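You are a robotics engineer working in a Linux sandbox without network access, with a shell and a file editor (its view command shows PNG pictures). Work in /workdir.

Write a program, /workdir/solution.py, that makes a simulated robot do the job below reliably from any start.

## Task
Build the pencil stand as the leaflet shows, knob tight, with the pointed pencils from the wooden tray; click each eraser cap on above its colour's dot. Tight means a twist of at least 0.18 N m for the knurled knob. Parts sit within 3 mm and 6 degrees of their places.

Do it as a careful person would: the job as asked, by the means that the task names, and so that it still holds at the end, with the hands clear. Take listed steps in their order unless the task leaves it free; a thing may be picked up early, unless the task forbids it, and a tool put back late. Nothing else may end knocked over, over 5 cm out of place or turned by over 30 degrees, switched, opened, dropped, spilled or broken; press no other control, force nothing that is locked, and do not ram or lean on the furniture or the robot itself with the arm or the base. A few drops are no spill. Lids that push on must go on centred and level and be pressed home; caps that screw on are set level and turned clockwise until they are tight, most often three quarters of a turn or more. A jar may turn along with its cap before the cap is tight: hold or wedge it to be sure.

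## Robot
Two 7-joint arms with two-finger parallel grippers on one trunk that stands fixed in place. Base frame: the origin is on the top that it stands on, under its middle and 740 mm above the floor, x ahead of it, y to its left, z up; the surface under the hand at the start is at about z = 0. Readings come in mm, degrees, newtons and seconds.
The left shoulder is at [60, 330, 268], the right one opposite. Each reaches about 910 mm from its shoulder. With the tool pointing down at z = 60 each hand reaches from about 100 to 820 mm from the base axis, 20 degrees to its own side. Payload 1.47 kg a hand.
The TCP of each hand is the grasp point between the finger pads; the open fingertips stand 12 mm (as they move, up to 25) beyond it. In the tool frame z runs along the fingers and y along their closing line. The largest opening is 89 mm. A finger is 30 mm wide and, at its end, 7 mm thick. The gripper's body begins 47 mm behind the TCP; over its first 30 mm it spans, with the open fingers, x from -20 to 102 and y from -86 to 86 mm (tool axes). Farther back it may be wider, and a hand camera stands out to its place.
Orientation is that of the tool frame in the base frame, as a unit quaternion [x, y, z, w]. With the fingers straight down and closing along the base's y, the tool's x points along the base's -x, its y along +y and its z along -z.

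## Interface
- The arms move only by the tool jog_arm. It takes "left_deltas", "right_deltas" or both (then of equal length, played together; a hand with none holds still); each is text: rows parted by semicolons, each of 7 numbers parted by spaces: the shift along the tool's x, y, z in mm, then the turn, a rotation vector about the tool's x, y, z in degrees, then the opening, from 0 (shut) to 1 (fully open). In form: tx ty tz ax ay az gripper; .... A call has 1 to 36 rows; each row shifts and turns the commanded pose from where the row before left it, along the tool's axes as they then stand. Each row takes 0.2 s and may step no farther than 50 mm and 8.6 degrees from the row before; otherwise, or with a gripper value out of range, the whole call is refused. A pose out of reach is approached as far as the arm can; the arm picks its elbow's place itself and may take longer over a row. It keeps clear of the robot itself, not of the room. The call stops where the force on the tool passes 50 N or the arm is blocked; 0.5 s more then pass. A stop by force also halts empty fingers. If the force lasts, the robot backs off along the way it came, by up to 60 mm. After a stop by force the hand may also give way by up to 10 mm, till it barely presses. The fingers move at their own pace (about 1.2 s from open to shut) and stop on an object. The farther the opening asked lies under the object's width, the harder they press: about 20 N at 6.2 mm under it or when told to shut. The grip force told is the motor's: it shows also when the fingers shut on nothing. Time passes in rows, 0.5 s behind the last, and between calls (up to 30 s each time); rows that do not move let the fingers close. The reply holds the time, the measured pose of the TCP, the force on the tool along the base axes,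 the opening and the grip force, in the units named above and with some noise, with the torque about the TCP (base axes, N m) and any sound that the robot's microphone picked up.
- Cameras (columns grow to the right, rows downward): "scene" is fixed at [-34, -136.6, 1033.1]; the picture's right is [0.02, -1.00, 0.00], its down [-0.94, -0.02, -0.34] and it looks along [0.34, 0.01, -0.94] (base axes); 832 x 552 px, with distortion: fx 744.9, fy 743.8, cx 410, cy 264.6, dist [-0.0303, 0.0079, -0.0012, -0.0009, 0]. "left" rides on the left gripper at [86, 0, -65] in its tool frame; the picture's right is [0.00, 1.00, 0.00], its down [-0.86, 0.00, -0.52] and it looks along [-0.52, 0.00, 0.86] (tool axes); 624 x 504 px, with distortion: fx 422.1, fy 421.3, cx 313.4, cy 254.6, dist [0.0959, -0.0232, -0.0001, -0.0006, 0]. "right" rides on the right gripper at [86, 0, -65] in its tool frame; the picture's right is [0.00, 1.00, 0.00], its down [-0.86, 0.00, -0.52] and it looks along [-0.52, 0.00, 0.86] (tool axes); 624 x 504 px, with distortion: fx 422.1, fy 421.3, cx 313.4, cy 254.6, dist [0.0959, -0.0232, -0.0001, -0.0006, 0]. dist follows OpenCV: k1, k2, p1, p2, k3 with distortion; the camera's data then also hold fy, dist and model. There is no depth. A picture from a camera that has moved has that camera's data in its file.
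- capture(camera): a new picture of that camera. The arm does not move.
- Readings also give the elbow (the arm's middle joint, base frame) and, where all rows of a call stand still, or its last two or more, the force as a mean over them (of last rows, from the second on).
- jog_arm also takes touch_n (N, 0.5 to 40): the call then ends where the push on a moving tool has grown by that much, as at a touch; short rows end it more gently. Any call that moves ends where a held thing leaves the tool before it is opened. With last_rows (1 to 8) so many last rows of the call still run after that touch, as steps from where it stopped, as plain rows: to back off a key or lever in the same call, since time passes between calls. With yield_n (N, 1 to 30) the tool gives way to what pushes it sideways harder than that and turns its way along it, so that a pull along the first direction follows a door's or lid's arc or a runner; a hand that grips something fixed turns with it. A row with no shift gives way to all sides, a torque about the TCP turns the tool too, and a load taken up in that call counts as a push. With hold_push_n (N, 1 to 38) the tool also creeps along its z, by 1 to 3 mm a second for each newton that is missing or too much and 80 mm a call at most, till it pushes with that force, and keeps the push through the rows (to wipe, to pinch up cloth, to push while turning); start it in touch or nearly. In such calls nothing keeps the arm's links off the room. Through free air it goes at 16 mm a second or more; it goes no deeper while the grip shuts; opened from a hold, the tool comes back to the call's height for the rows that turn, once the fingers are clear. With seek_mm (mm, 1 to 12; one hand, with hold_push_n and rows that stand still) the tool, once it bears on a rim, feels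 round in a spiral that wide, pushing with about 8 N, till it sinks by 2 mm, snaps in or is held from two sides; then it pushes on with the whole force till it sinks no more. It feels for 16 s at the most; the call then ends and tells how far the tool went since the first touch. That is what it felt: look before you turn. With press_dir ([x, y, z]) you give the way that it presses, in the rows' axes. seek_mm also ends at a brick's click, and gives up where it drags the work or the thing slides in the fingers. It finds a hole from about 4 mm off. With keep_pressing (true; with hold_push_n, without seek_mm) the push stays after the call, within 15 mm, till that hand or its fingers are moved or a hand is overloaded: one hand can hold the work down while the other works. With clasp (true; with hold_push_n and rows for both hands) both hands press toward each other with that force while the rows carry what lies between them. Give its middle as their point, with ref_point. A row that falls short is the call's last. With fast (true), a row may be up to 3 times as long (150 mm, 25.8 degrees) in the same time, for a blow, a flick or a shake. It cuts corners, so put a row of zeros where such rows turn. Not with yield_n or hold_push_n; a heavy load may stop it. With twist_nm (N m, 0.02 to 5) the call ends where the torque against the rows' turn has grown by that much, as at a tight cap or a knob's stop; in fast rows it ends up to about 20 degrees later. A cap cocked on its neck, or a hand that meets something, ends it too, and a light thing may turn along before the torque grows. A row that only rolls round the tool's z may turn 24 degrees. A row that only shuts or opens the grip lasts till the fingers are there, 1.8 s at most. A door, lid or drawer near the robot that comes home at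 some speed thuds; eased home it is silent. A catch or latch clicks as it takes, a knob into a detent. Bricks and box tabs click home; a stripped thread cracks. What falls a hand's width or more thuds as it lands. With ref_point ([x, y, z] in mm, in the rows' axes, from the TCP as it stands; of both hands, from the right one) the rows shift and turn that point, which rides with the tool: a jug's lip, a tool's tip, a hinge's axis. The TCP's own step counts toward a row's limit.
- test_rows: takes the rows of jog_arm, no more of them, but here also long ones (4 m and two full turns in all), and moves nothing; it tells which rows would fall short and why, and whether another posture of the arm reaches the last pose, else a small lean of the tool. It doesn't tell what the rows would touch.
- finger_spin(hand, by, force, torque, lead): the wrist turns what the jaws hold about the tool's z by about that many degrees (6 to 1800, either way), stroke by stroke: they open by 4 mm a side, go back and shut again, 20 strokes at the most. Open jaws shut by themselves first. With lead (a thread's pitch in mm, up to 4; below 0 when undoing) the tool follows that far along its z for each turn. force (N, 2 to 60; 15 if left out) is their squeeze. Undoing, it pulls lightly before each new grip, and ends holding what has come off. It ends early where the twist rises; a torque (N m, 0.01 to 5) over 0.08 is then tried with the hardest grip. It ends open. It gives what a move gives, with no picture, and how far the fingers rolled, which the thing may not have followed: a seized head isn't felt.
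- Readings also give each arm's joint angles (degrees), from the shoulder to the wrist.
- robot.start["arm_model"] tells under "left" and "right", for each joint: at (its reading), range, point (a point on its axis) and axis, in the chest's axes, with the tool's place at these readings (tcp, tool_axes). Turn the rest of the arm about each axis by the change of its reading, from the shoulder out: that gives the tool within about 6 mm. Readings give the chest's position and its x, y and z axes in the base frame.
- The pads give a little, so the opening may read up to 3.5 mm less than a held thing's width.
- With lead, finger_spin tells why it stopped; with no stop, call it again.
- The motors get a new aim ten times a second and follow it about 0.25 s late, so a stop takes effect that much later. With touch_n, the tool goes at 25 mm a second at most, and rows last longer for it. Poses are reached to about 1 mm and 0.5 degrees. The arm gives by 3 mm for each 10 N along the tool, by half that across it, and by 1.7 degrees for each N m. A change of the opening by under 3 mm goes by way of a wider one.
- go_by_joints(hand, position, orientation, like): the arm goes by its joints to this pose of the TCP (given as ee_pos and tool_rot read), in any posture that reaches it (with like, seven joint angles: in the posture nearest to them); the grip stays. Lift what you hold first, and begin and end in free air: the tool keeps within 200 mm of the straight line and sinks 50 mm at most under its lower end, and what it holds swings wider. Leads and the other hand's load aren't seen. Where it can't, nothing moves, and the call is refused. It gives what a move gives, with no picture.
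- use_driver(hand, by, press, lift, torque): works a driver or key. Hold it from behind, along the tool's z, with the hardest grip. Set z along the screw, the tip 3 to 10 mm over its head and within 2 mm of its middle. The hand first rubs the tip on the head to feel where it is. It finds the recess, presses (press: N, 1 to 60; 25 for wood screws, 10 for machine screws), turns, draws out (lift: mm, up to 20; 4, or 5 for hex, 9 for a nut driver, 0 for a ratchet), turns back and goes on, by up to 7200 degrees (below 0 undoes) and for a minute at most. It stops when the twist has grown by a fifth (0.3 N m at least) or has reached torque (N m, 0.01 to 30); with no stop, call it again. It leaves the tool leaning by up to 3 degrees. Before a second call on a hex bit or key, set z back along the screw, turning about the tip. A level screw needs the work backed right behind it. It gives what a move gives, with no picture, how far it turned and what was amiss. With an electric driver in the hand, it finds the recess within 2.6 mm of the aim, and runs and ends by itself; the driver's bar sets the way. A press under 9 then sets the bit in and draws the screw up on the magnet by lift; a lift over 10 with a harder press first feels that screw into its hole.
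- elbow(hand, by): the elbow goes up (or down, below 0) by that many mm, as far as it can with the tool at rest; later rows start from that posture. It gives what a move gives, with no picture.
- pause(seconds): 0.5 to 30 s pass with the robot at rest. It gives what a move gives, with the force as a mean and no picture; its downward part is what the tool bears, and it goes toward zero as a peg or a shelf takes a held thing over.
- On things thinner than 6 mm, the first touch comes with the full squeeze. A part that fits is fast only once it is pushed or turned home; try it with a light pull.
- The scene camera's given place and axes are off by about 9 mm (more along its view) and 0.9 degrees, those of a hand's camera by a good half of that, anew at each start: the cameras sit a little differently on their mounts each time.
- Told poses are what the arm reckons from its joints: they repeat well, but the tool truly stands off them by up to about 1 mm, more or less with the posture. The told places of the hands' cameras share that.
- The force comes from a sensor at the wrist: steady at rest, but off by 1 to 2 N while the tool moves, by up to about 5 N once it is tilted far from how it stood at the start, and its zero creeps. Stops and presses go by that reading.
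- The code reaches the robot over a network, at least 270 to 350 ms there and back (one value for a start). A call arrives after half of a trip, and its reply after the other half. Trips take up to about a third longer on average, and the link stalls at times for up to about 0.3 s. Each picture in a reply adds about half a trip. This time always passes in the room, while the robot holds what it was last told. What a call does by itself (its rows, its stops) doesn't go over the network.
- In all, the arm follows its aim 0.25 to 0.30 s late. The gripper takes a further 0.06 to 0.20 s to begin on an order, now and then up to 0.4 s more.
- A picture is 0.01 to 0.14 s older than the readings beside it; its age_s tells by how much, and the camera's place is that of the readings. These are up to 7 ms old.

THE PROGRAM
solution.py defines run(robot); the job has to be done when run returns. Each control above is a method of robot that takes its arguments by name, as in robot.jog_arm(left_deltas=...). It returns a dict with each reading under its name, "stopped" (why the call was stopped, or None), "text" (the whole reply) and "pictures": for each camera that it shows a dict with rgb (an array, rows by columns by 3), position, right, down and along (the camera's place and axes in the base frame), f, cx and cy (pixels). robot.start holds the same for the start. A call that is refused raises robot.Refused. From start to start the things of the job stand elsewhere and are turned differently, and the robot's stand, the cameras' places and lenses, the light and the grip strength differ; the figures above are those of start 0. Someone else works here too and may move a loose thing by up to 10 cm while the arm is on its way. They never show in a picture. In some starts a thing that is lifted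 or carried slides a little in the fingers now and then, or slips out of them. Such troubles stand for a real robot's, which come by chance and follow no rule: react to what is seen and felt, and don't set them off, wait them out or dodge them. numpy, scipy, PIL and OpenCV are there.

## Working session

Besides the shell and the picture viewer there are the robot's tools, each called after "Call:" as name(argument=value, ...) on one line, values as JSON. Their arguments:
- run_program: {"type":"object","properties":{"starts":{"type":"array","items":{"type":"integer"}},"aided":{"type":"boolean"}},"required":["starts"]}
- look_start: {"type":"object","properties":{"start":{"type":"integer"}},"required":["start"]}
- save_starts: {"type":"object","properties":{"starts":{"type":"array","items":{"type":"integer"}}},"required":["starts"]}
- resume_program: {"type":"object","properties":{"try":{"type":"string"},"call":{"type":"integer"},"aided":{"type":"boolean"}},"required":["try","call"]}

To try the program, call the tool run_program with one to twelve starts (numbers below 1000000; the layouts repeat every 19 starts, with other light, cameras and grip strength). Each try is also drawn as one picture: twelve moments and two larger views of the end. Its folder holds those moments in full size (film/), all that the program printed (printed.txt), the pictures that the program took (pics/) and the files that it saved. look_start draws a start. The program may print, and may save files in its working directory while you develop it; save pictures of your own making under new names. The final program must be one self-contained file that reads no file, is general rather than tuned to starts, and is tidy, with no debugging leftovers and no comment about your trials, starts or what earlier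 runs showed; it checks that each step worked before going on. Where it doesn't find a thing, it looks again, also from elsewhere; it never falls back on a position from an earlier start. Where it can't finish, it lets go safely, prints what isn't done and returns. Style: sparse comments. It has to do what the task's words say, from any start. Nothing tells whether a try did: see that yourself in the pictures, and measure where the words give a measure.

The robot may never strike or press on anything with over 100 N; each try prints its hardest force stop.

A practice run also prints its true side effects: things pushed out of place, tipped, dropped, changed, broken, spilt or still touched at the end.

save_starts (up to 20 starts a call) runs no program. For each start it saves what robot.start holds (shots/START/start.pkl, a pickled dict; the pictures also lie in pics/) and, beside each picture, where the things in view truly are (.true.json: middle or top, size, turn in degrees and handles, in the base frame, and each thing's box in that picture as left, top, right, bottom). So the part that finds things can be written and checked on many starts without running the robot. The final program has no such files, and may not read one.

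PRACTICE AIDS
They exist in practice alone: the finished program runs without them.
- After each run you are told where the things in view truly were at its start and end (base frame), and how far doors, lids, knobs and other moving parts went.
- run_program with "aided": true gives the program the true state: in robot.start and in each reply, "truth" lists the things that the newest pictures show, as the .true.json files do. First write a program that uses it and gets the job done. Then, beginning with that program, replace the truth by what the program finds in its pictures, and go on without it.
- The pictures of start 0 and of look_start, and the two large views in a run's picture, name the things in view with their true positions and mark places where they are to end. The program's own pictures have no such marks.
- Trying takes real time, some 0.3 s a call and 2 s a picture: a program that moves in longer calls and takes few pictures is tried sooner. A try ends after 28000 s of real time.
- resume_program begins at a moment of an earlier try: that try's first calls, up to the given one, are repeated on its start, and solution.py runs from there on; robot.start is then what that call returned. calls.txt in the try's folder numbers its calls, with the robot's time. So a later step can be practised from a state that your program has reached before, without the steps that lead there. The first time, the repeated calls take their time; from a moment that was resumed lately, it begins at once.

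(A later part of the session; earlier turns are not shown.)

Call:
run_program(starts=[19080,19082,19084,19085,19088,19089,19090,19091,19093,19094,19095,19124])

```text
start 19080: the program ran to its end; ended at 1272 s after 632 calls; force stops 0; side effects: none; picture: runs/066_start19080/film.png
truly, at the start (base frame, mm): socket disc middle [288.0, 55.0, 14.0], turned -90.0 degrees; brass spacer middle [175.0, 2.0, 13.0], turned 110.0 degrees; guide disc middle [116.0, 179.0, 13.0], turned 75.0 degrees; top collar middle [474.0, -93.0, 10.0], turned -86.0 degrees; pointed pencil middle [334.0, -254.0, 35.0], turned 176.0 degrees; pointed pencil middle [334.0, -286.0, 35.0], turned -4.0 degrees; pointed pencil middle [329.0, -350.0, 35.0], turned 176.0 degrees; pointed pencil middle [325.0, -382.0, 35.0], turned 176.0 degrees; pointed pencil middle [323.0, -446.0, 34.0], turned -4.0 degrees; pointed pencil middle [316.0, -477.0, 35.0], turned 176.0 degrees; knurled knob middle [569.0, 232.0, 13.0], turned -69.0 degrees; small sign middle [319.0, 308.0, 20.0], turned -177.0 degrees; eraser cap middle [433.0, -54.0, 13.0], turned -128.0 degrees; eraser cap middle [411.0, 194.0, 13.0], turned 162.0 degrees; eraser cap middle [176.0, -101.0, 13.0], turned -120.0 degrees; eraser cap middle [117.0, 83.0, 13.0], turned -180.0 degrees
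truly, at the end (base frame, mm): socket disc middle [320.0, -95.0, 28.0], turned -90.0 degrees; guide disc middle [320.0, -95.0, 81.0], turned 150.0 degrees; top collar middle [321.0, -95.0, 104.0], turned -41.0 degrees; pointed pencil middle [283.0, -72.0, 113.0], turned -59.0 degrees; pointed pencil middle [319.0, -140.0, 113.0], turned 102.0 degrees; pointed pencil middle [358.0, -118.0, 113.0], turned 149.0 degrees; pointed pencil middle [359.0, -74.0, 113.0], turned 165.0 degrees; pointed pencil middle [321.0, -50.0, 113.0], turned -76.0 degrees; pointed pencil middle [283.0, -116.0, 113.0], turned -30.0 degrees; knurled knob middle [320.0, -95.0, 126.0], turned -128.0 degrees; small sign middle [320.0, -95.0, 150.0], turned -90.0 degrees; eraser cap middle [318.0, -141.0, 210.0], turned -89.0 degrees; eraser cap middle [358.0, -120.0, 210.0], turned 90.0 degrees; eraser cap middle [361.0, -74.0, 210.0], turned -89.0 degrees; eraser cap middle [322.0, -49.0, 210.0], turned 91.0 degrees
The pencil stand is built.

start 19082: the program ran to its end; ended at 1320 s after 635 calls; force stops 0; side effects: none; picture: runs/066_start19082/film.png
truly, at the start (base frame, mm): socket disc middle [223.0, 276.0, 14.0], turned -159.0 degrees; brass spacer middle [484.0, 111.0, 13.0], turned -161.0 degrees; guide disc middle [186.0, 439.0, 13.0], turned 113.0 degrees; top collar middle [351.0, 259.0, 10.0], turned 145.0 degrees; pointed pencil middle [331.0, -44.0, 35.0], turned 174.0 degrees; pointed pencil middle [330.0, -76.0, 35.0], turned -6.0 degrees; pointed pencil middle [323.0, -140.0, 35.0], turned 174.0 degrees; pointed pencil middle [319.0, -171.0, 35.0], turned 174.0 degrees; pointed pencil middle [314.0, -235.0, 34.0], turned -6.0 degrees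; pointed pencil middle [307.0, -267.0, 35.0], turned 174.0 degrees; knurled knob middle [396.0, 317.0, 13.0], turned -105.0 degrees; small sign middle [463.0, 494.0, 20.0], turned -28.0 degrees; eraser cap middle [564.0, 329.0, 13.0], turned -105.0 degrees; eraser cap middle [412.0, 426.0, 13.0], turned 162.0 degrees; eraser cap middle [606.0, 331.0, 13.0], turned 29.0 degrees; eraser cap middle [429.0, 25.0, 13.0], turned -73.0 degrees
truly, at the end (base frame, mm): socket disc middle [320.0, 105.0, 28.0], turned -89.0 degrees; guide disc middle [319.0, 105.0, 81.0], turned 31.0 degrees; top collar middle [319.0, 105.0, 104.0], turned 145.0 degrees; pointed pencil middle [283.0, 82.0, 113.0], turned 59.0 degrees; pointed pencil middle [359.0, 128.0, 113.0], turned 150.0 degrees; pointed pencil middle [319.0, 150.0, 113.0], turned -121.0 degrees; pointed pencil middle [359.0, 82.0, 113.0], turned 100.0 degrees; pointed pencil middle [321.0, 60.0, 113.0], turned 89.0 degrees; pointed pencil middle [282.0, 126.0, 113.0], turned 90.0 degrees; knurled knob middle [320.0, 105.0, 126.0], turned -178.0 degrees; small sign middle [320.0, 105.0, 150.0], turned -89.0 degrees; eraser cap middle [322.0, 59.0, 210.0], turned -90.0 degrees; eraser cap middle [360.0, 81.0, 210.0], turned 89.0 degrees; eraser cap middle [360.0, 128.0, 210.0], turned -89.0 degrees; eraser cap middle [320.0, 152.0, 210.0], turned -90.0 degrees; eraser cap middle [282.0, 125.0, 210.0], turned 91.0 degrees
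The pencil stand is built.

start 19084: the program ran to its end; ended at 1381 s after 654 calls; force stops 0; side effects: none; picture: runs/066_start19084/film.png
truly, at the start (base frame, mm): socket disc middle [295.0, 56.0, 14.0], turned -88.0 degrees; brass spacer middle [180.0, -89.0, 13.0], turned 112.0 degrees; guide disc middle [292.0, 259.0, 13.0], turned -96.0 degrees; top collar middle [628.0, 189.0, 10.0], turned -173.0 degrees; pointed pencil middle [272.0, -250.0, 35.0], turned 171.0 degrees; pointed pencil middle [270.0, -282.0, 35.0], turned -9.0 degrees; pointed pencil middle [260.0, -345.0, 35.0], turned 171.0 degrees; pointed pencil middle [254.0, -376.0, 35.0], turned 171.0 degrees; pointed pencil middle [246.0, -440.0, 34.0], turned -9.0 degrees; pointed pencil middle [238.0, -471.0, 35.0], turned 171.0 degrees; knurled knob middle [486.0, -133.0, 13.0], turned -154.0 degrees; small sign middle [132.0, 189.0, 20.0], turned 68.0 degrees; eraser cap middle [546.0, 181.0, 13.0], turned 109.0 degrees; eraser cap middle [413.0, 139.0, 13.0], turned -155.0 degrees; eraser cap middle [528.0, 287.0, 13.0], turned -127.0 degrees; eraser cap middle [436.0, -10.0, 13.0], turned 24.0 degrees
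truly, at the end (base frame, mm): socket disc middle [320.0, -95.0, 28.0], turned -90.0 degrees; guide disc middle [320.0, -95.0, 81.0], turned -150.0 degrees; top collar middle [320.0, -95.0, 104.0], turned 121.0 degrees; pointed pencil middle [281.0, -116.0, 113.0], turned -30.0 degrees; pointed pencil middle [281.0, -74.0, 113.0], turned -61.0 degrees; pointed pencil middle [321.0, -140.0, 113.0], turned 119.0 degrees; pointed pencil middle [319.0, -52.0, 113.0], turned -75.0 degrees; pointed pencil middle [360.0, -73.0, 113.0], turned 165.0 degrees; pointed pencil middle [359.0, -118.0, 113.0], turned 149.0 degrees; knurled knob middle [320.0, -95.0, 126.0], turned -173.0 degrees; small sign middle [320.0, -95.0, 150.0], turned 90.0 degrees; eraser cap middle [322.0, -142.0, 210.0], turned 90.0 degrees; eraser cap middle [362.0, -118.0, 210.0], turned 91.0 degrees; eraser cap middle [362.0, -74.0, 210.0], turned -91.0 degrees; eraser cap middle [319.0, -54.0, 210.0], turned 89.0 degrees; eraser cap middle [280.0, -75.0, 210.0], turned 90.0 degrees
The pencil stand is built.

start 19085: the program ran to its end; ended at 1254 s after 637 calls; force stops 0; side effects: none; picture: runs/066_start19085/film.png
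truly, at the start (base frame, mm): socket disc middle [292.0, 362.0, 14.0], turned -93.0 degrees; brass spacer middle [450.0, 249.0, 13.0], turned 111.0 degrees; guide disc middle [79.0, 503.0, 13.0], turned 34.0 degrees; top collar middle [442.0, 170.0, 10.0], turned -15.0 degrees; pointed pencil middle [289.0, 28.0, 35.0], turned 169.0 degrees; pointed pencil middle [285.0, -4.0, 35.0], turned -11.0 degrees; pointed pencil middle [272.0, -67.0, 35.0], turned 169.0 degrees; pointed pencil middle [265.0, -98.0, 35.0], turned 169.0 degrees; pointed pencil middle [255.0, -161.0, 34.0], turned -11.0 degrees; pointed pencil middle [245.0, -192.0, 35.0], turned 169.0 degrees; knurled knob middle [313.0, 469.0, 13.0], turned 46.0 degrees; small sign middle [566.0, 449.0, 20.0], turned 154.0 degrees; eraser cap middle [361.0, 513.0, 13.0], turned 126.0 degrees; eraser cap middle [415.0, 404.0, 13.0], turned 168.0 degrees; eraser cap middle [560.0, 504.0, 13.0], turned 103.0 degrees; eraser cap middle [454.0, 600.0, 13.0], turned 10.0 degrees
truly, at the end (base frame, mm): socket disc middle [320.0, 205.0, 28.0], turned -90.0 degrees; guide disc middle [320.0, 205.0, 81.0], turned -90.0 degrees; top collar middle [320.0, 205.0, 104.0], turned -13.0 degrees; pointed pencil middle [318.0, 161.0, 113.0], turned 120.0 degrees; pointed pencil middle [322.0, 249.0, 113.0], turned -120.0 degrees; pointed pencil middle [359.0, 183.0, 113.0], turned 150.0 degrees; pointed pencil middle [357.0, 227.0, 113.0], turned 165.0 degrees; pointed pencil middle [281.0, 185.0, 113.0], turned 120.0 degrees; pointed pencil middle [282.0, 226.0, 113.0], turned 104.0 degrees; knurled knob middle [320.0, 205.0, 126.0], turned -36.0 degrees; small sign middle [320.0, 205.0, 150.0], turned 90.0 degrees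; eraser cap middle [316.0, 162.0, 210.0], turned 90.0 degrees; eraser cap middle [360.0, 184.0, 210.0], turned 92.0 degrees; eraser cap middle [356.0, 228.0, 210.0], turned 90.0 degrees; eraser cap middle [324.0, 249.0, 210.0], turned -89.0 degrees; eraser cap middle [282.0, 225.0, 210.0], turned 89.0 degrees
The pencil stand is built.

start 19088: the program ran to its end; ended at 1184 s after 590 calls; force stops 0; side effects: none; picture: runs/066_start19088/film.png
truly, at the start (base frame, mm): socket disc middle [219.0, 372.0, 14.0], turned 177.0 degrees; brass spacer middle [652.0, 489.0, 13.0], turned 152.0 degrees; guide disc middle [285.0, 510.0, 13.0], turned -90.0 degrees; top collar middle [441.0, 232.0, 10.0], turned 16.0 degrees; pointed pencil middle [289.0, 34.0, 35.0], turned 153.0 degrees; pointed pencil middle [276.0, 5.0, 35.0], turned -27.0 degrees; pointed pencil middle [247.0, -52.0, 35.0], turned 153.0 degrees; pointed pencil middle [231.0, -80.0, 35.0], turned 153.0 degrees; knurled knob middle [483.0, 163.0, 13.0], turned 124.0 degrees; small sign middle [116.0, 509.0, 20.0], turned -152.0 degrees; eraser cap middle [422.0, 418.0, 13.0], turned -118.0 degrees; eraser cap middle [509.0, 590.0, 13.0], turned -162.0 degrees; eraser cap middle [348.0, 328.0, 13.0], turned -164.0 degrees; eraser cap middle [168.0, 481.0, 13.0], turned 37.0 degrees; eraser cap middle [384.0, 504.0, 13.0], turned -56.0 degrees; eraser cap middle [366.0, 420.0, 13.0], turned 66.0 degrees
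truly, at the end (base frame, mm): socket disc middle [320.0, 205.0, 28.0], turned 150.0 degrees; guide disc middle [320.0, 205.0, 81.0], turned -150.0 degrees; top collar middle [320.0, 205.0, 104.0], turned 2.0 degrees; pointed pencil middle [283.0, 182.0, 113.0], turned 60.0 degrees; pointed pencil middle [321.0, 160.0, 113.0], turned 75.0 degrees; pointed pencil middle [319.0, 248.0, 113.0], turned 165.0 degrees; pointed pencil middle [358.0, 228.0, 113.0], turned 165.0 degrees; pointed pencil middle [282.0, 229.0, 113.0], turned 103.0 degrees; knurled knob middle [320.0, 205.0, 126.0], turned 96.0 degrees; small sign middle [320.0, 205.0, 150.0], turned 90.0 degrees; eraser cap middle [323.0, 158.0, 210.0], turned -90.0 degrees; eraser cap middle [362.0, 183.0, 210.0], turned 92.0 degrees; eraser cap middle [358.0, 229.0, 210.0], turned 89.0 degrees; eraser cap middle [318.0, 248.0, 210.0], turned -88.0 degrees; eraser cap middle [281.0, 230.0, 210.0], turned -90.0 degrees; eraser cap middle [284.0, 179.0, 210.0], turned 94.0 degrees
The pencil stand is built.

start 19089: the program ran to its end; ended at 1454 s after 676 calls; force stops 0; side effects: none; picture: runs/066_start19089/film.png
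truly, at the start (base frame, mm): socket disc middle [203.0, 314.0, 14.0], turned -97.0 degrees; brass spacer middle [407.0, 118.0, 13.0], turned 125.0 degrees; guide disc middle [227.0, 495.0, 13.0], turned -98.0 degrees; top collar middle [345.0, 410.0, 10.0], turned 90.0 degrees; pointed pencil middle [213.0, 0.0, 35.0], turned -175.0 degrees; pointed pencil middle [217.0, -32.0, 35.0], turned 5.0 degrees; pointed pencil middle [222.0, -95.0, 35.0], turned -175.0 degrees; pointed pencil middle [223.0, -127.0, 35.0], turned -175.0 degrees; pointed pencil middle [231.0, -191.0, 34.0], turned 5.0 degrees; pointed pencil middle [229.0, -223.0, 35.0], turned -175.0 degrees; knurled knob middle [346.0, 17.0, 13.0], turned -89.0 degrees; small sign middle [340.0, 343.0, 20.0], turned 157.0 degrees; eraser cap middle [379.0, 494.0, 13.0], turned 50.0 degrees; eraser cap middle [317.0, 454.0, 13.0], turned -131.0 degrees; eraser cap middle [565.0, 428.0, 13.0], turned 126.0 degrees; eraser cap middle [403.0, 536.0, 13.0], turned 65.0 degrees
truly, at the end (base frame, mm): socket disc middle [270.0, 155.0, 28.0], turned -150.0 degrees; guide disc middle [270.0, 155.0, 81.0], turned 150.0 degrees; top collar middle [270.0, 154.0, 104.0], turned -30.0 degrees; pointed pencil middle [231.0, 134.0, 113.0], turned 135.0 degrees; pointed pencil middle [269.0, 110.0, 113.0], turned 119.0 degrees; pointed pencil middle [269.0, 200.0, 113.0], turned 150.0 degrees; pointed pencil middle [231.0, 177.0, 113.0], turned 120.0 degrees; pointed pencil middle [306.0, 176.0, 113.0], turned 150.0 degrees; pointed pencil middle [308.0, 132.0, 113.0], turned 135.0 degrees; knurled knob middle [270.0, 155.0, 126.0], turned -110.0 degrees; small sign middle [270.0, 155.0, 150.0], turned 90.0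 degrees; eraser cap middle [269.0, 109.0, 210.0], turned 89.0 degrees; eraser cap middle [308.0, 131.0, 210.0], turned -89.0 degrees; eraser cap middle [305.0, 175.0, 210.0], turned 91.0 degrees; eraser cap middle [267.0, 200.0, 210.0], turned 90.0 degrees; eraser cap middle [229.0, 176.0, 210.0], turned -90.0 degrees
The pencil stand is built.

start 19090: the program ran to its end; ended at 1274 s after 604 calls; force stops 0; side effects: none; picture: runs/066_start19090/film.png
truly, at the start (base frame, mm): socket disc middle [330.0, 459.0, 14.0], turned -97.0 degrees; brass spacer middle [387.0, 575.0, 13.0], turned -91.0 degrees; guide disc middle [282.0, 607.0, 13.0], turned -87.0 degrees; top collar middle [444.0, 368.0, 10.0], turned 40.0 degrees; pointed pencil middle [202.0, 142.0, 35.0], turned -176.0 degrees; pointed pencil middle [206.0, 111.0, 35.0], turned 4.0 degrees; pointed pencil middle [210.0, 47.0, 35.0], turned -176.0 degrees; pointed pencil middle [211.0, 15.0, 35.0], turned -176.0 degrees; pointed pencil middle [217.0, -49.0, 34.0], turned 4.0 degrees; pointed pencil middle [215.0, -81.0, 35.0], turned -176.0 degrees; knurled knob middle [465.0, 742.0, 13.0], turned -110.0 degrees; small sign middle [588.0, 611.0, 20.0], turned 24.0 degrees; eraser cap middle [164.0, 503.0, 13.0], turned -49.0 degrees; eraser cap middle [428.0, 500.0, 13.0], turned -99.0 degrees; eraser cap middle [388.0, 631.0, 13.0], turned 19.0 degrees; eraser cap middle [534.0, 486.0, 13.0], turned -159.0 degrees
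truly, at the end (base frame, mm): socket disc middle [320.0, 305.0, 28.0], turned -90.0 degrees; guide disc middle [320.0, 305.0, 81.0], turned -150.0 degrees; top collar middle [320.0, 304.0, 104.0], turned 0.0 degrees; pointed pencil middle [281.0, 283.0, 113.0], turned 75.0 degrees; pointed pencil middle [319.0, 262.0, 113.0], turned 74.0 degrees; pointed pencil middle [359.0, 284.0, 113.0], turned 89.0 degrees; pointed pencil middle [357.0, 328.0, 113.0], turned 180.0 degrees; pointed pencil middle [281.0, 326.0, 113.0], turned 120.0 degrees; pointed pencil middle [322.0, 349.0, 113.0], turned 179.0 degrees; knurled knob middle [320.0, 305.0, 126.0], turned -173.0 degrees; small sign middle [320.0, 305.0, 150.0], turned -90.0 degrees; eraser cap middle [318.0, 264.0, 210.0], turned -88.0 degrees; eraser cap middle [361.0, 285.0, 210.0], turned -87.0 degrees; eraser cap middle [357.0, 329.0, 210.0], turned -61.0 degrees; eraser cap middle [324.0, 350.0, 210.0], turned 117.0 degrees; eraser cap middle [279.0, 326.0, 210.0], turned 91.0 degrees
The pencil stand is built.

start 19091: the program ran to its end; ended at 1274 s after 630 calls; force stops 0; side effects: none; picture: runs/066_start19091/film.png
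truly, at the start (base frame, mm): socket disc middle [285.0, 270.0, 14.0], turned -90.0 degrees; brass spacer middle [93.0, 171.0, 13.0], turned 45.0 degrees; guide disc middle [191.0, 441.0, 13.0], turned -30.0 degrees; top collar middle [468.0, 502.0, 10.0], turned 107.0 degrees; pointed pencil middle [355.0, -53.0, 35.0], turned 159.0 degrees; pointed pencil middle [345.0, -83.0, 35.0], turned -21.0 degrees; pointed pencil middle [322.0, -143.0, 35.0], turned 159.0 degrees; pointed pencil middle [309.0, -172.0, 35.0], turned 159.0 degrees; pointed pencil middle [288.0, -233.0, 34.0], turned -21.0 degrees; pointed pencil middle [273.0, -261.0, 35.0], turned 159.0 degrees; knurled knob middle [381.0, 440.0, 13.0], turned -80.0 degrees; small sign middle [642.0, 427.0, 20.0], turned 100.0 degrees; eraser cap middle [458.0, 136.0, 13.0], turned 28.0 degrees; eraser cap middle [485.0, 173.0, 13.0], turned -60.0 degrees; eraser cap middle [212.0, 157.0, 13.0], turned -164.0 degrees; eraser cap middle [433.0, 241.0, 13.0], turned -95.0 degrees
truly, at the end (base frame, mm): socket disc middle [320.0, 105.0, 28.0], turned -30.0 degrees; guide disc middle [320.0, 105.0, 81.0], turned -90.0 degrees; top collar middle [319.0, 105.0, 104.0], turned 34.0 degrees; pointed pencil middle [283.0, 85.0, 113.0], turned 73.0 degrees; pointed pencil middle [319.0, 150.0, 113.0], turned -108.0 degrees; pointed pencil middle [281.0, 128.0, 113.0], turned 89.0 degrees; pointed pencil middle [359.0, 82.0, 113.0], turned 105.0 degrees; pointed pencil middle [359.0, 126.0, 113.0], turned 105.0 degrees; pointed pencil middle [320.0, 59.0, 113.0], turned 88.0 degrees; knurled knob middle [320.0, 105.0, 126.0], turned -161.0 degrees; small sign middle [320.0, 105.0, 150.0], turned 90.0 degrees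; eraser cap middle [321.0, 57.0, 210.0], turned 92.0 degrees; eraser cap middle [359.0, 81.0, 210.0], turned 90.0 degrees; eraser cap middle [360.0, 125.0, 210.0], turned 90.0 degrees; eraser cap middle [318.0, 151.0, 210.0], turned -90.0 degrees; eraser cap middle [279.0, 129.0, 210.0], turned 90.0 degrees
The pencil stand is built.

start 19093: the program ran to its end; ended at 1354 s after 687 calls; force stops 0; side effects: none; picture: runs/066_start19093/film.png
truly, at the start (base frame, mm): socket disc middle [232.0, 107.0, 14.0], turned -90.0 degrees; brass spacer middle [364.0, 326.0, 13.0], turned 95.0 degrees; guide disc middle [101.0, 201.0, 13.0], turned -90.0 degrees; top collar middle [137.0, 63.0, 10.0], turned -168.0 degrees; pointed pencil middle [344.0, -177.0, 35.0], turned 177.0 degrees; pointed pencil middle [344.0, -209.0, 35.0], turned -3.0 degrees; pointed pencil middle [340.0, -273.0, 35.0], turned 177.0 degrees; pointed pencil middle [338.0, -304.0, 35.0], turned 177.0 degrees; pointed pencil middle [337.0, -368.0, 34.0], turned -3.0 degrees; pointed pencil middle [331.0, -400.0, 35.0], turned 177.0 degrees; knurled knob middle [336.0, 166.0, 13.0], turned -7.0 degrees; small sign middle [535.0, 197.0, 20.0], turned 77.0 degrees; eraser cap middle [20.0, 181.0, 13.0], turned 131.0 degrees; eraser cap middle [365.0, 232.0, 13.0], turned -38.0 degrees; eraser cap middle [424.0, -20.0, 13.0], turned 153.0 degrees; eraser cap middle [444.0, -69.0, 13.0], turned 144.0 degrees
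truly, at the end (base frame, mm): socket disc middle [270.0, -45.0, 28.0], turned -91.0 degrees; guide disc middle [270.0, -45.0, 81.0], turned -91.0 degrees; top collar middle [270.0, -46.0, 104.0], turned 176.0 degrees; pointed pencil middle [310.0, -24.0, 113.0], turned -136.0 degrees; pointed pencil middle [309.0, -67.0, 113.0], turned -165.0 degrees; pointed pencil middle [272.0, 0.0, 113.0], turned -120.0 degrees; pointed pencil middle [234.0, -23.0, 113.0], turned -90.0 degrees; pointed pencil middle [232.0, -65.0, 113.0], turned 16.0 degrees; pointed pencil middle [272.0, -89.0, 113.0], turned 120.0 degrees; knurled knob middle [270.0, -45.0, 126.0], turned -34.0 degrees; small sign middle [270.0, -45.0, 150.0], turned 89.0 degrees; eraser cap middle [275.0, -89.0, 210.0], turned -88.0 degrees; eraser cap middle [310.0, -66.0, 210.0], turned -90.0 degrees; eraser cap middle [313.0, -25.0, 210.0], turned -110.0 degrees; eraser cap middle [273.0, 2.0, 210.0], turned -90.0 degrees; eraser cap middle [235.0, -25.0, 210.0], turned 91.0 degrees
The pencil stand is built.

start 19094: the program ran to its end; ended at 1344 s after 647 calls; force stops 0; side effects: none; picture: runs/066_start19094/film.png
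truly, at the start (base frame, mm): socket disc middle [290.0, 159.0, 14.0], turned -3.0 degrees; brass spacer middle [535.0, 395.0, 13.0], turned 163.0 degrees; guide disc middle [281.0, 317.0, 13.0], turned -90.0 degrees; top collar middle [406.0, 208.0, 10.0], turned 20.0 degrees; pointed pencil middle [354.0, -188.0, 35.0], turned 171.0 degrees; pointed pencil middle [351.0, -220.0, 35.0], turned -9.0 degrees; pointed pencil middle [340.0, -283.0, 35.0], turned 171.0 degrees; pointed pencil middle [334.0, -314.0, 35.0], turned 171.0 degrees; pointed pencil middle [326.0, -378.0, 34.0], turned -9.0 degrees; pointed pencil middle [317.0, -409.0, 35.0], turned 171.0 degrees; knurled knob middle [413.0, 144.0, 13.0], turned -99.0 degrees; small sign middle [375.0, 364.0, 20.0], turned -2.0 degrees; eraser cap middle [444.0, 332.0, 13.0], turned -69.0 degrees; eraser cap middle [436.0, 17.0, 13.0], turned 171.0 degrees; eraser cap middle [561.0, 313.0, 13.0], turned 144.0 degrees; eraser cap middle [432.0, 90.0, 13.0], turned -47.0 degrees
truly, at the end (base frame, mm): socket disc middle [320.0, 5.0, 28.0], turned 30.0 degrees; guide disc middle [320.0, 5.0, 81.0], turned -90.0 degrees; top collar middle [320.0, 4.0, 104.0], turned 6.0 degrees; pointed pencil middle [322.0, -39.0, 113.0], turned 120.0 degrees; pointed pencil middle [358.0, -18.0, 113.0], turned 166.0 degrees; pointed pencil middle [283.0, 27.0, 113.0], turned 105.0 degrees; pointed pencil middle [321.0, 49.0, 113.0], turned 0.0 degrees; pointed pencil middle [282.0, -19.0, 113.0], turned 15.0 degrees; pointed pencil middle [360.0, 27.0, 113.0], turned 180.0 degrees; knurled knob middle [320.0, 5.0, 126.0], turned -97.0 degrees; small sign middle [320.0, 5.0, 150.0], turned -90.0 degrees; eraser cap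 middle [324.0, -40.0, 210.0], turned 91.0 degrees; eraser cap middle [356.0, -20.0, 210.0], turned -90.0 degrees; eraser cap middle [362.0, 26.0, 210.0], turned 90.0 degrees; eraser cap middle [323.0, 49.0, 210.0], turned 91.0 degrees; eraser cap middle [284.0, 28.0, 210.0], turned -91.0 degrees
The pencil stand is built.

start 19095: the program ran to its end; ended at 1273 s after 630 calls; force stops 0; side effects: none; picture: runs/066_start19095/film.png
truly, at the start (base frame, mm): socket disc middle [285.0, 70.0, 14.0], turned -90.0 degrees; brass spacer middle [513.0, 287.0, 13.0], turned 114.0 degrees; guide disc middle [285.0, 210.0, 13.0], turned -90.0 degrees; top collar middle [482.0, -28.0, 10.0], turned -11.0 degrees; pointed pencil middle [325.0, -241.0, 35.0], turned 168.0 degrees; pointed pencil middle [320.0, -272.0, 35.0], turned -12.0 degrees; pointed pencil middle [306.0, -335.0, 35.0], turned 168.0 degrees; pointed pencil middle [298.0, -366.0, 35.0], turned 168.0 degrees; pointed pencil middle [286.0, -429.0, 34.0], turned -12.0 degrees; pointed pencil middle [275.0, -459.0, 35.0], turned 168.0 degrees; knurled knob middle [394.0, 180.0, 13.0], turned 48.0 degrees; small sign middle [119.0, 205.0, 20.0], turned -41.0 degrees; eraser cap middle [528.0, 176.0, 13.0], turned 4.0 degrees; eraser cap middle [479.0, 80.0, 23.0], turned 52.0 degrees; eraser cap middle [388.0, 272.0, 13.0], turned 38.0 degrees; eraser cap middle [365.0, 24.0, 13.0], turned 30.0 degrees
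truly, at the end (base frame, mm): socket disc middle [320.0, -95.0, 28.0], turned -90.0 degrees; brass spacer middle [320.0, -94.0, 55.0], turned 52.0 degrees; guide disc middle [320.0, -95.0, 81.0], turned -90.0 degrees; top collar middle [320.0, -95.0, 104.0], turned -26.0 degrees; pointed pencil middle [281.0, -116.0, 113.0], turned -31.0 degrees; pointed pencil middle [321.0, -138.0, 113.0], turned 120.0 degrees; pointed pencil middle [283.0, -72.0, 113.0], turned -61.0 degrees; pointed pencil middle [320.0, -50.0, 113.0], turned -76.0 degrees; pointed pencil middle [358.0, -72.0, 113.0], turned 165.0 degrees; pointed pencil middle [358.0, -115.0, 113.0], turned 149.0 degrees; knurled knob middle [320.0, -95.0, 126.0], turned 21.0 degrees; small sign middle [320.0, -95.0, 150.0], turned -90.0 degrees; eraser cap middle [323.0, -138.0, 210.0], turned -90.0 degrees; eraser cap middle [359.0, -113.0, 210.0], turned 90.0 degrees; eraser cap middle [358.0, -70.0, 210.0], turned -61.0 degrees; eraser cap middle [320.0, -49.0, 210.0], turned 90.0 degrees
The pencil stand is built.

start 19124: the program ran to its end; ended at 1355 s after 669 calls; force stops 0; side effects: none; picture: runs/066_start19124/film.png
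truly, at the start (base frame, mm): socket disc middle [290.0, 61.0, 14.0], turned -89.0 degrees; brass spacer middle [482.0, -96.0, 13.0], turned 153.0 degrees; top collar middle [564.0, 222.0, 10.0], turned 84.0 degrees; pointed pencil middle [266.0, -294.0, 35.0], turned -161.0 degrees; pointed pencil middle [279.0, -324.0, 35.0], turned 19.0 degrees; pointed pencil middle [299.0, -384.0, 35.0], turned -161.0 degrees; pointed pencil middle [308.0, -415.0, 35.0], turned -161.0 degrees; pointed pencil middle [331.0, -475.0, 34.0], turned 19.0 degrees; pointed pencil middle [338.0, -506.0, 35.0], turned -161.0 degrees; knurled knob middle [355.0, 170.0, 13.0], turned 102.0 degrees; small sign middle [560.0, 328.0, 20.0], turned 102.0 degrees; eraser cap middle [429.0, -158.0, 13.0], turned 116.0 degrees; eraser cap middle [546.0, 146.0, 13.0], turned -75.0 degrees; eraser cap middle [360.0, -221.0, 13.0], turned 170.0 degrees; eraser cap middle [386.0, 17.0, 13.0], turned -15.0 degrees; eraser cap middle [509.0, 155.0, 6.0], turned -92.0 degrees
truly, at the end (base frame, mm): socket disc middle [320.0, -95.0, 28.0], turned -90.0 degrees; brass spacer middle [320.0, -95.0, 55.0], turned 153.0 degrees; guide disc middle [320.0, -95.0, 81.0], turned -30.0 degrees; top collar middle [320.0, -95.0, 104.0], turned 39.0 degrees; pointed pencil middle [281.0, -72.0, 113.0], turned -60.0 degrees; pointed pencil middle [321.0, -140.0, 113.0], turned 119.0 degrees; pointed pencil middle [321.0, -50.0, 113.0], turned -76.0 degrees; pointed pencil middle [282.0, -116.0, 113.0], turned -31.0 degrees; pointed pencil middle [360.0, -117.0, 113.0], turned 149.0 degrees; pointed pencil middle [357.0, -73.0, 113.0], turned -89.0 degrees; knurled knob middle [320.0, -95.0, 126.0], turned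 47.0 degrees; small sign middle [320.0, -95.0, 150.0], turned 90.0 degrees; eraser cap middle [323.0, -142.0, 210.0], turned 89.0 degrees; eraser cap middle [361.0, -118.0, 210.0], turned 90.0 degrees; eraser cap middle [355.0, -73.0, 210.0], turned -89.0 degrees; eraser cap middle [323.0, -48.0, 210.0], turned -89.0 degrees
The pencil stand is built.
```

```bash
cd /workdir && cat ends.py && OMP_NUM_THREADS=1 python3 ends.py '066*'; ls tmp/*.png | head; ls runs/066_start19080; cat runs/066*/printed.txt | sort | uniq -c
```

```text
import cv2,glob,numpy as np,sys,os,json
ims=[]
for d in sorted(glob.glob('/workdir/runs/'+sys.argv[1]),key=lambda d:int(d.split('start')[-1])):
    ps=sorted(glob.glob(d+'/pics/*.png'),key=lambda f:int(os.path.basename(f).split('_')[0]))
    a=cv2.imread(ps[-1]); a=cv2.resize((255*(a/255.)**0.8).astype(np.uint8),(468,378),interpolation=cv2.INTER_AREA)
    cv2.putText(a,d.split('_')[-1],(3,16),0,0.6,(0,255,255),2); ims.append(a)
while len(ims)%4: ims.append(ims[0]*0)
cv2.imwrite('/workdir/tmp/a.png',np.vstack([np.hstack(ims[k:k+4]) for k in range(0,len(ims),4)]))
tmp/a.png
tmp/b.png
tmp/c.png
tmp/ends062.png
tmp/zl.png
tmp/zr.png
calls.txt
film
film.png
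pics
printed.txt
solution.py
     12 The pencil stand is built.
```

View /workdir/tmp/a.png

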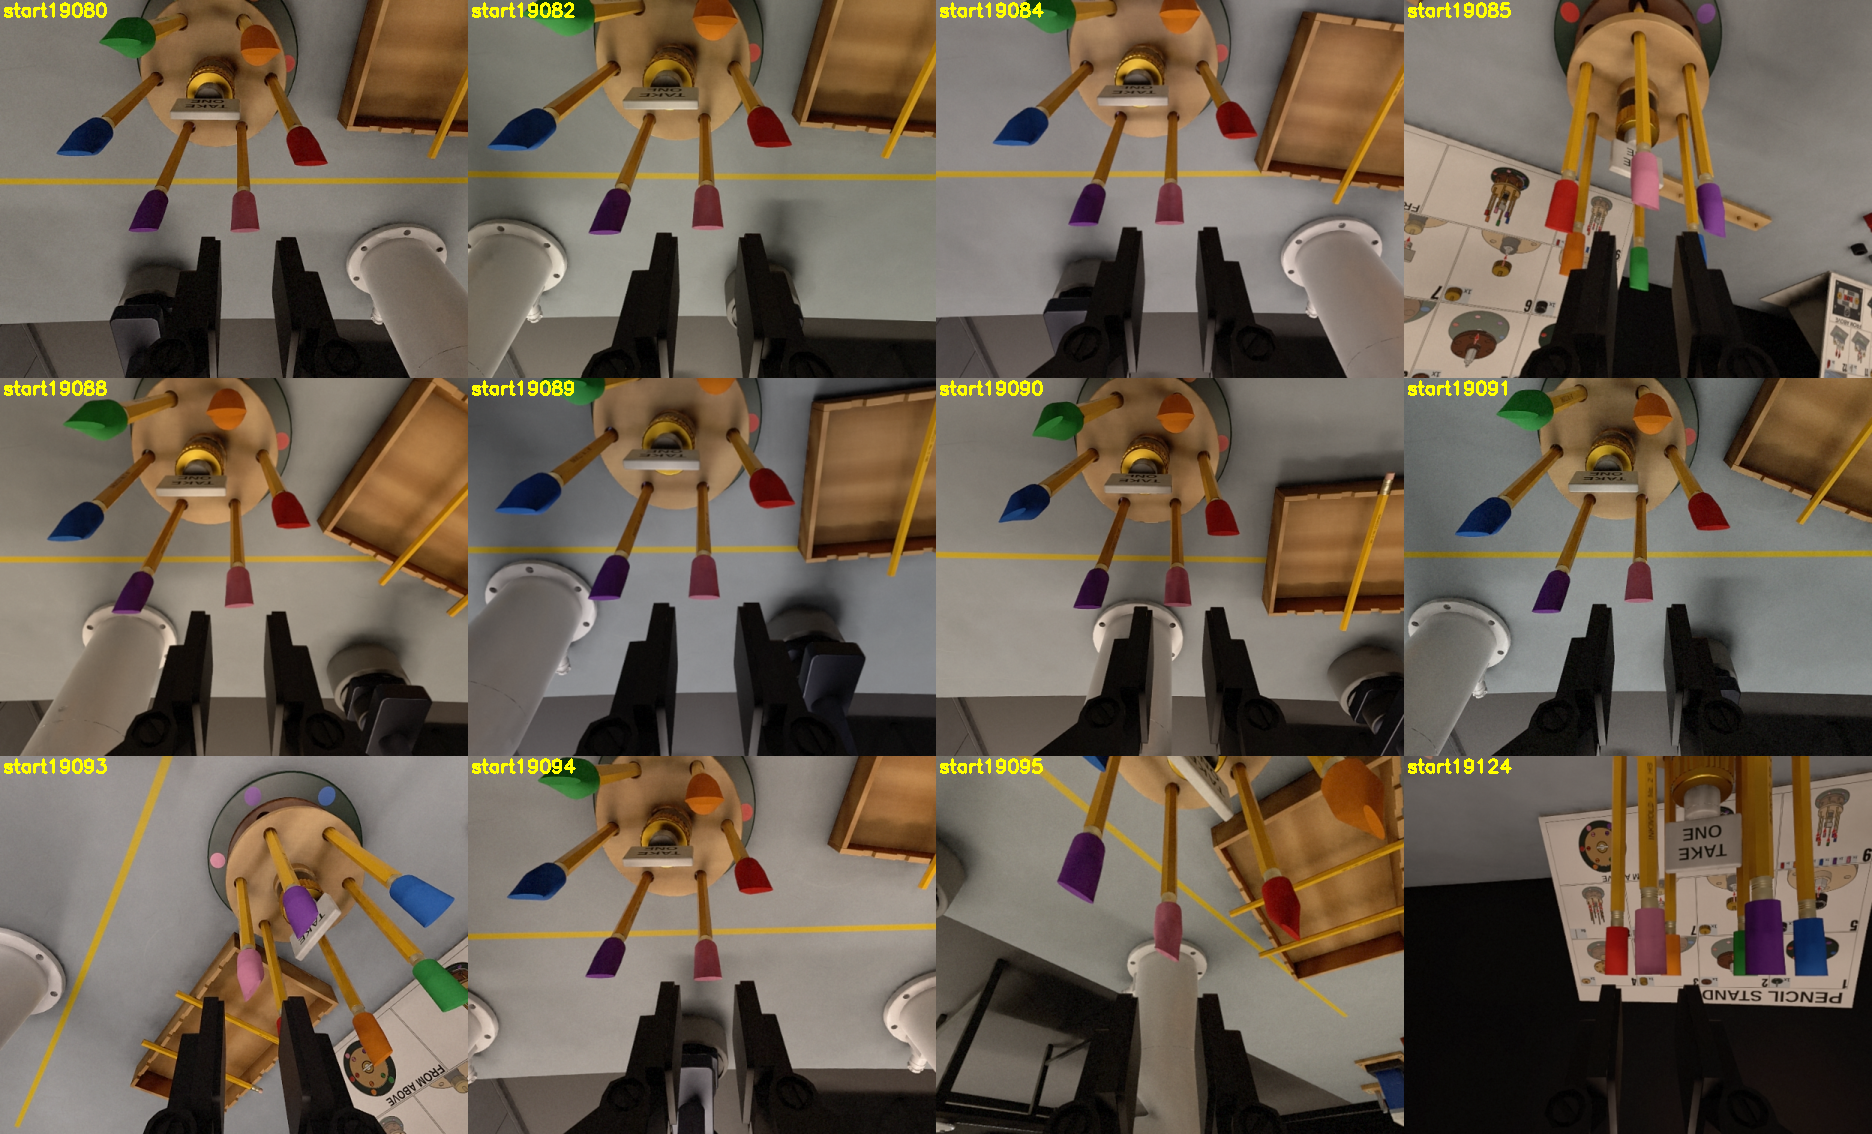

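```bash
cd /workdir && cat tmp/trays.py | head -30; OMP_NUM_THREADS=1 python3 tmp/trays.py '066*'; for d in runs/066*; do echo $d; grep -n finger_spin $d/calls.txt | cut -c1-260; done; cat tmp/seq.py | head -40
```

```text
import cv2,glob,numpy as np,sys
ims=[]
for d in sorted(glob.glob('/workdir/runs/'+sys.argv[1])):
    fs=sorted(glob.glob(d+'/film/*.png')); fr=[cv2.imread(f) for f in fs]
    def tray(a):
        h=cv2.cvtColor(cv2.GaussianBlur(a,(0,0),1.5),cv2.COLOR_BGR2HSV); m=((h[...,0]>6)&(h[...,0]<24)&(h[...,1]>150)&(h[...,2]>25)).astype(np.uint8)
        m=cv2.morphologyEx(m,cv2.MORPH_OPEN,np.ones((7,7))); n,l,s,c=cv2.connectedComponentsWithStats(m)
        if n<2: return 0,(0,0)
        k=1+s[1:,4].argmax(); return s[k,4],c[k]
    first=max(fr[:6],key=lambda a:tray(a)[0]); last=max(fr[-2:],key=lambda a:tray(a)[0])
    x,y=map(int,tray(first)[1]); crop=lambda a:cv2.copyMakeBorder(a,78,78,78,78,0)[y:y+156,x:x+156]
    a=(255*(np.hstack([crop(first),crop(last)])/255.)**0.7).astype(np.uint8); cv2.putText(a,d[-5:],(3,14),0,0.5,(0,255,255),1); ims.append(a)
while len(ims)%6: ims.append(ims[0]*0)
cv2.imwrite('/workdir/tmp/a.png',np.vstack([np.hstack(ims[k:k+6]) for k in range(0,len(ims),6)]))
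runs/066_start19080
204:204 445.2 s finger_spin
206:206 509.6 s finger_spin
208:208 537.0 s finger_spin
runs/066_start19082
211:211 469.2 s finger_spin
213:213 536.3 s finger_spin
215:215 573.4 s finger_spin
runs/066_start19084
225:225 507.2 s finger_spin
227:227 572.3 s finger_spin
229:229 609.2 s finger_spin
runs/066_start19085
193:193 410.3 s finger_spin
195:195 475.4 s finger_spin
197:197 503.6 s finger_spin
runs/066_start19088
186:186 414.9 s finger_spin
188:188 480.5 s finger_spin
190:190 507.8 s finger_spin
runs/066_start19089
199:199 458.7 s finger_spin
201:201 523.8 s finger_spin
203:203 560.1 s finger_spin
runs/066_start19090
201:201 456.1 s finger_spin
203:203 521.7 s finger_spin
205:205 549.3 s finger_spin
runs/066_start19091
202:202 434.7 s finger_spin
204:204 499.6 s finger_spin
206:206 528.6 s finger_spin
runs/066_start19093
220:220 460.7 s finger_spin
222:222 524.7 s finger_spin
224:224 553.0 s finger_spin
runs/066_start19094
204:204 460.5 s finger_spin
206:206 525.6 s finger_spin
208:208 563.6 s finger_spin
runs/066_start19095
203:203 449.6 s finger_spin
205:205 514.6 s finger_spin
207:207 550.2 s finger_spin
runs/066_start19124
209:209 452.6 s finger_spin
211:211 517.5 s finger_spin
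213:213 553.9 s finger_spin
import sys,glob,os,json,numpy as np
# compact call pattern between captures, to locate recoveries
for d in sorted(glob.glob('/workdir/runs/06[12]*')):
    c=[l.split()[-1] for l in open(d+'/calls.txt')]
    print(d[-10:],len(c),'captures',c.count('capture'),'spins',c.count('finger_spin'))
```

View /workdir/runs/066_start19095/film.png

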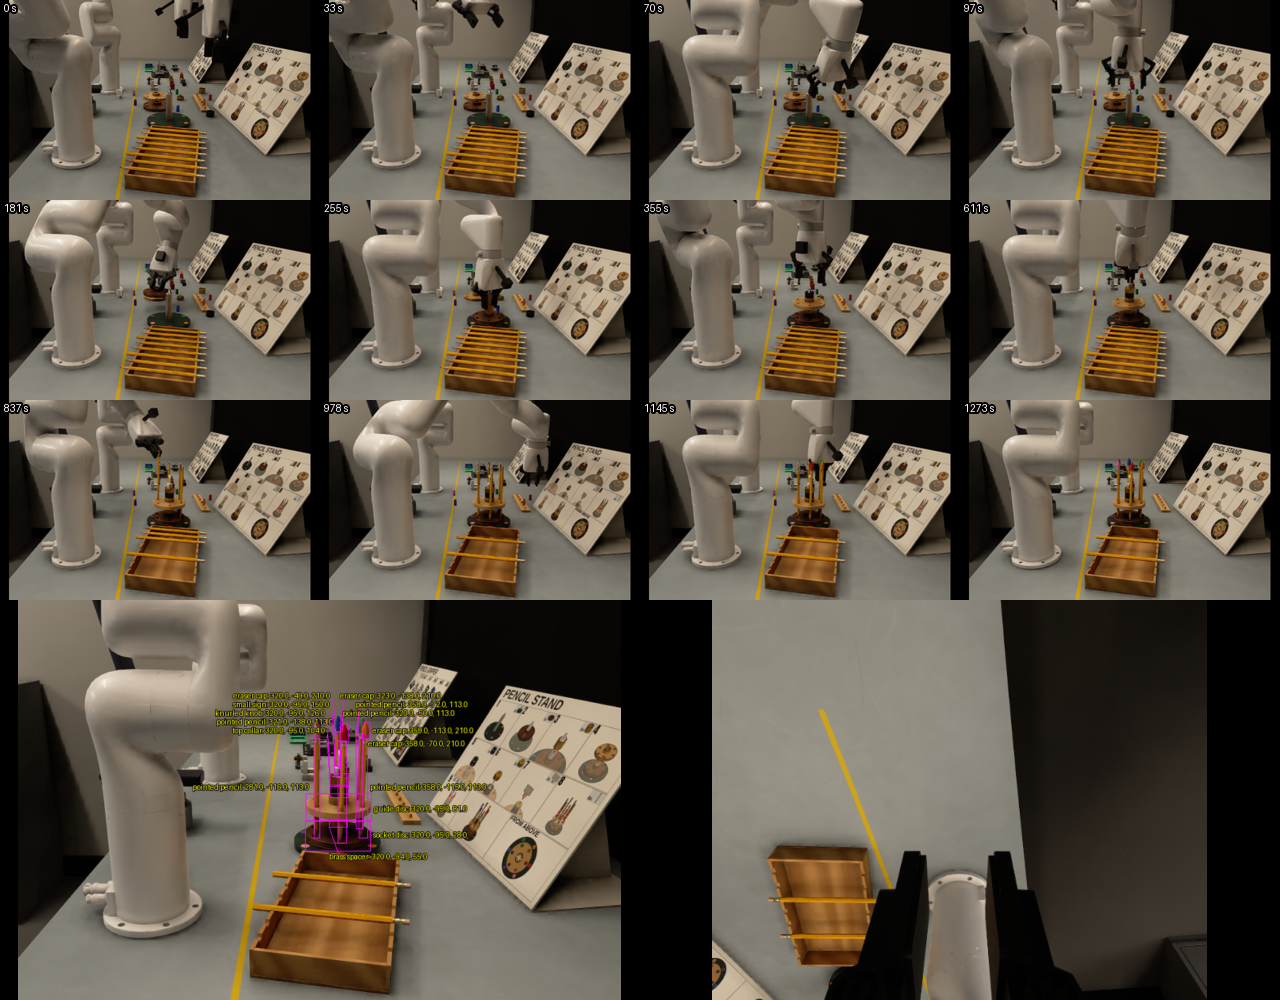

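View /workdir/tmp/a.png

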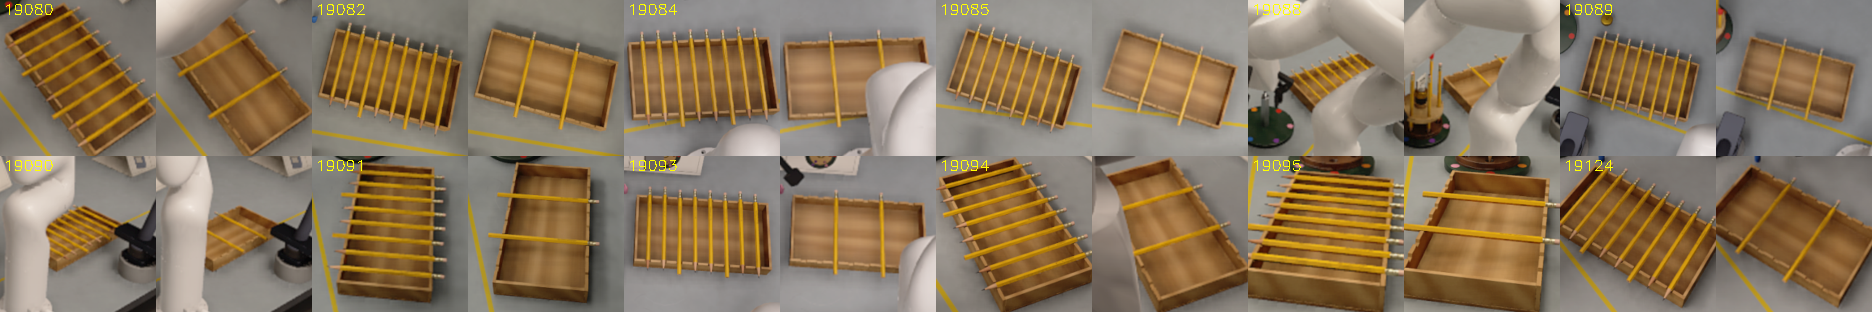

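```bash
cd /workdir && sed -i 's#06\[12\]\*#066*#' tmp/seq.py && python3 tmp/seq.py; cat tmp/multi.py; cat tmp/pics.py; head -5 runs/066_start19093/calls.txt; ls runs/066_start19093/pics | head -8
```

```text
start19080 632 captures 119 spins 3
start19082 635 captures 118 spins 3
start19084 654 captures 120 spins 3
start19085 637 captures 121 spins 3
start19088 590 captures 116 spins 3
start19089 676 captures 122 spins 3
start19090 604 captures 117 spins 3
start19091 630 captures 121 spins 3
start19093 686 captures 123 spins 3
start19094 647 captures 123 spins 3
start19095 630 captures 120 spins 3
start19124 669 captures 121 spins 3
import sys,glob,cv2,os,numpy as np
rows=[]
for spec in sys.argv[1:]:
    run,ns=spec.split('='); ims=[]
    for n in map(int,ns.split(',')):
        f=glob.glob('/workdir/runs/%s/pics/%03d_*.png'%(run,n))[0]
        a=cv2.resize((255*(cv2.imread(f)/255.)**0.8).astype(np.uint8),(267,216),interpolation=cv2.INTER_AREA); cv2.putText(a,run[-5:]+' '+str(n),(3,14),0,0.5,(0,255,255),1); ims.append(a)
    while len(ims)<7: ims.append(ims[0]*0)
    rows.append(np.hstack(ims))
cv2.imwrite('/workdir/tmp/a.png',np.vstack(rows))
import sys,glob,cv2,os,json,numpy as np
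d='/workdir/runs/'+sys.argv[1]; fs=sorted(glob.glob(d+'/pics/*.png'),key=lambda f:int(os.path.basename(f).split('_')[0]))
cols=int(sys.argv[2]); sel=[]
for a in sys.argv[3:]:
    r=[int(x) for x in a.split(':')]; sel+=list(range(*r)) if len(r)>1 else r
w=1872//cols; h=w*504//624; ims=[]
for n in sel:
    for f in fs:
        if int(os.path.basename(f).split('_')[0])==n:
            a=cv2.resize((255*(cv2.imread(f)/255.)**0.8).astype(np.uint8),(w,h),interpolation=cv2.INTER_AREA); cv2.putText(a,os.path.basename(f)[:-4],(3,14),0,0.5,(0,255,255),1); ims.append(a)
while len(ims)%cols: ims.append(ims[0]*0)
cv2.imwrite('/workdir/tmp/a.png',np.vstack([np.hstack(ims[k:k+cols]) for k in range(0,len(ims),cols)]))
1 3.3 s go_by_joints
2 5.4 s go_by_joints
3 8.2 s go_by_joints
4 9.8 s go_by_joints
5 11.1 s pause
000_left.json
000_left.png
000_right.json
000_right.png
000_scene.json
000_scene.png
008_left.json
008_left.png
```

```bash
cd /workdir && for s in 19093 19089 19124 19094; do OMP_NUM_THREADS=1 python3 tmp/pics.py 066_start$s 13 1:700; cp tmp/a.png tmp/s$s.png; done; ls tmp/s19*.png
```

```text
tmp/s19089.png
tmp/s19093.png
tmp/s19094.png
tmp/s19124.png
```

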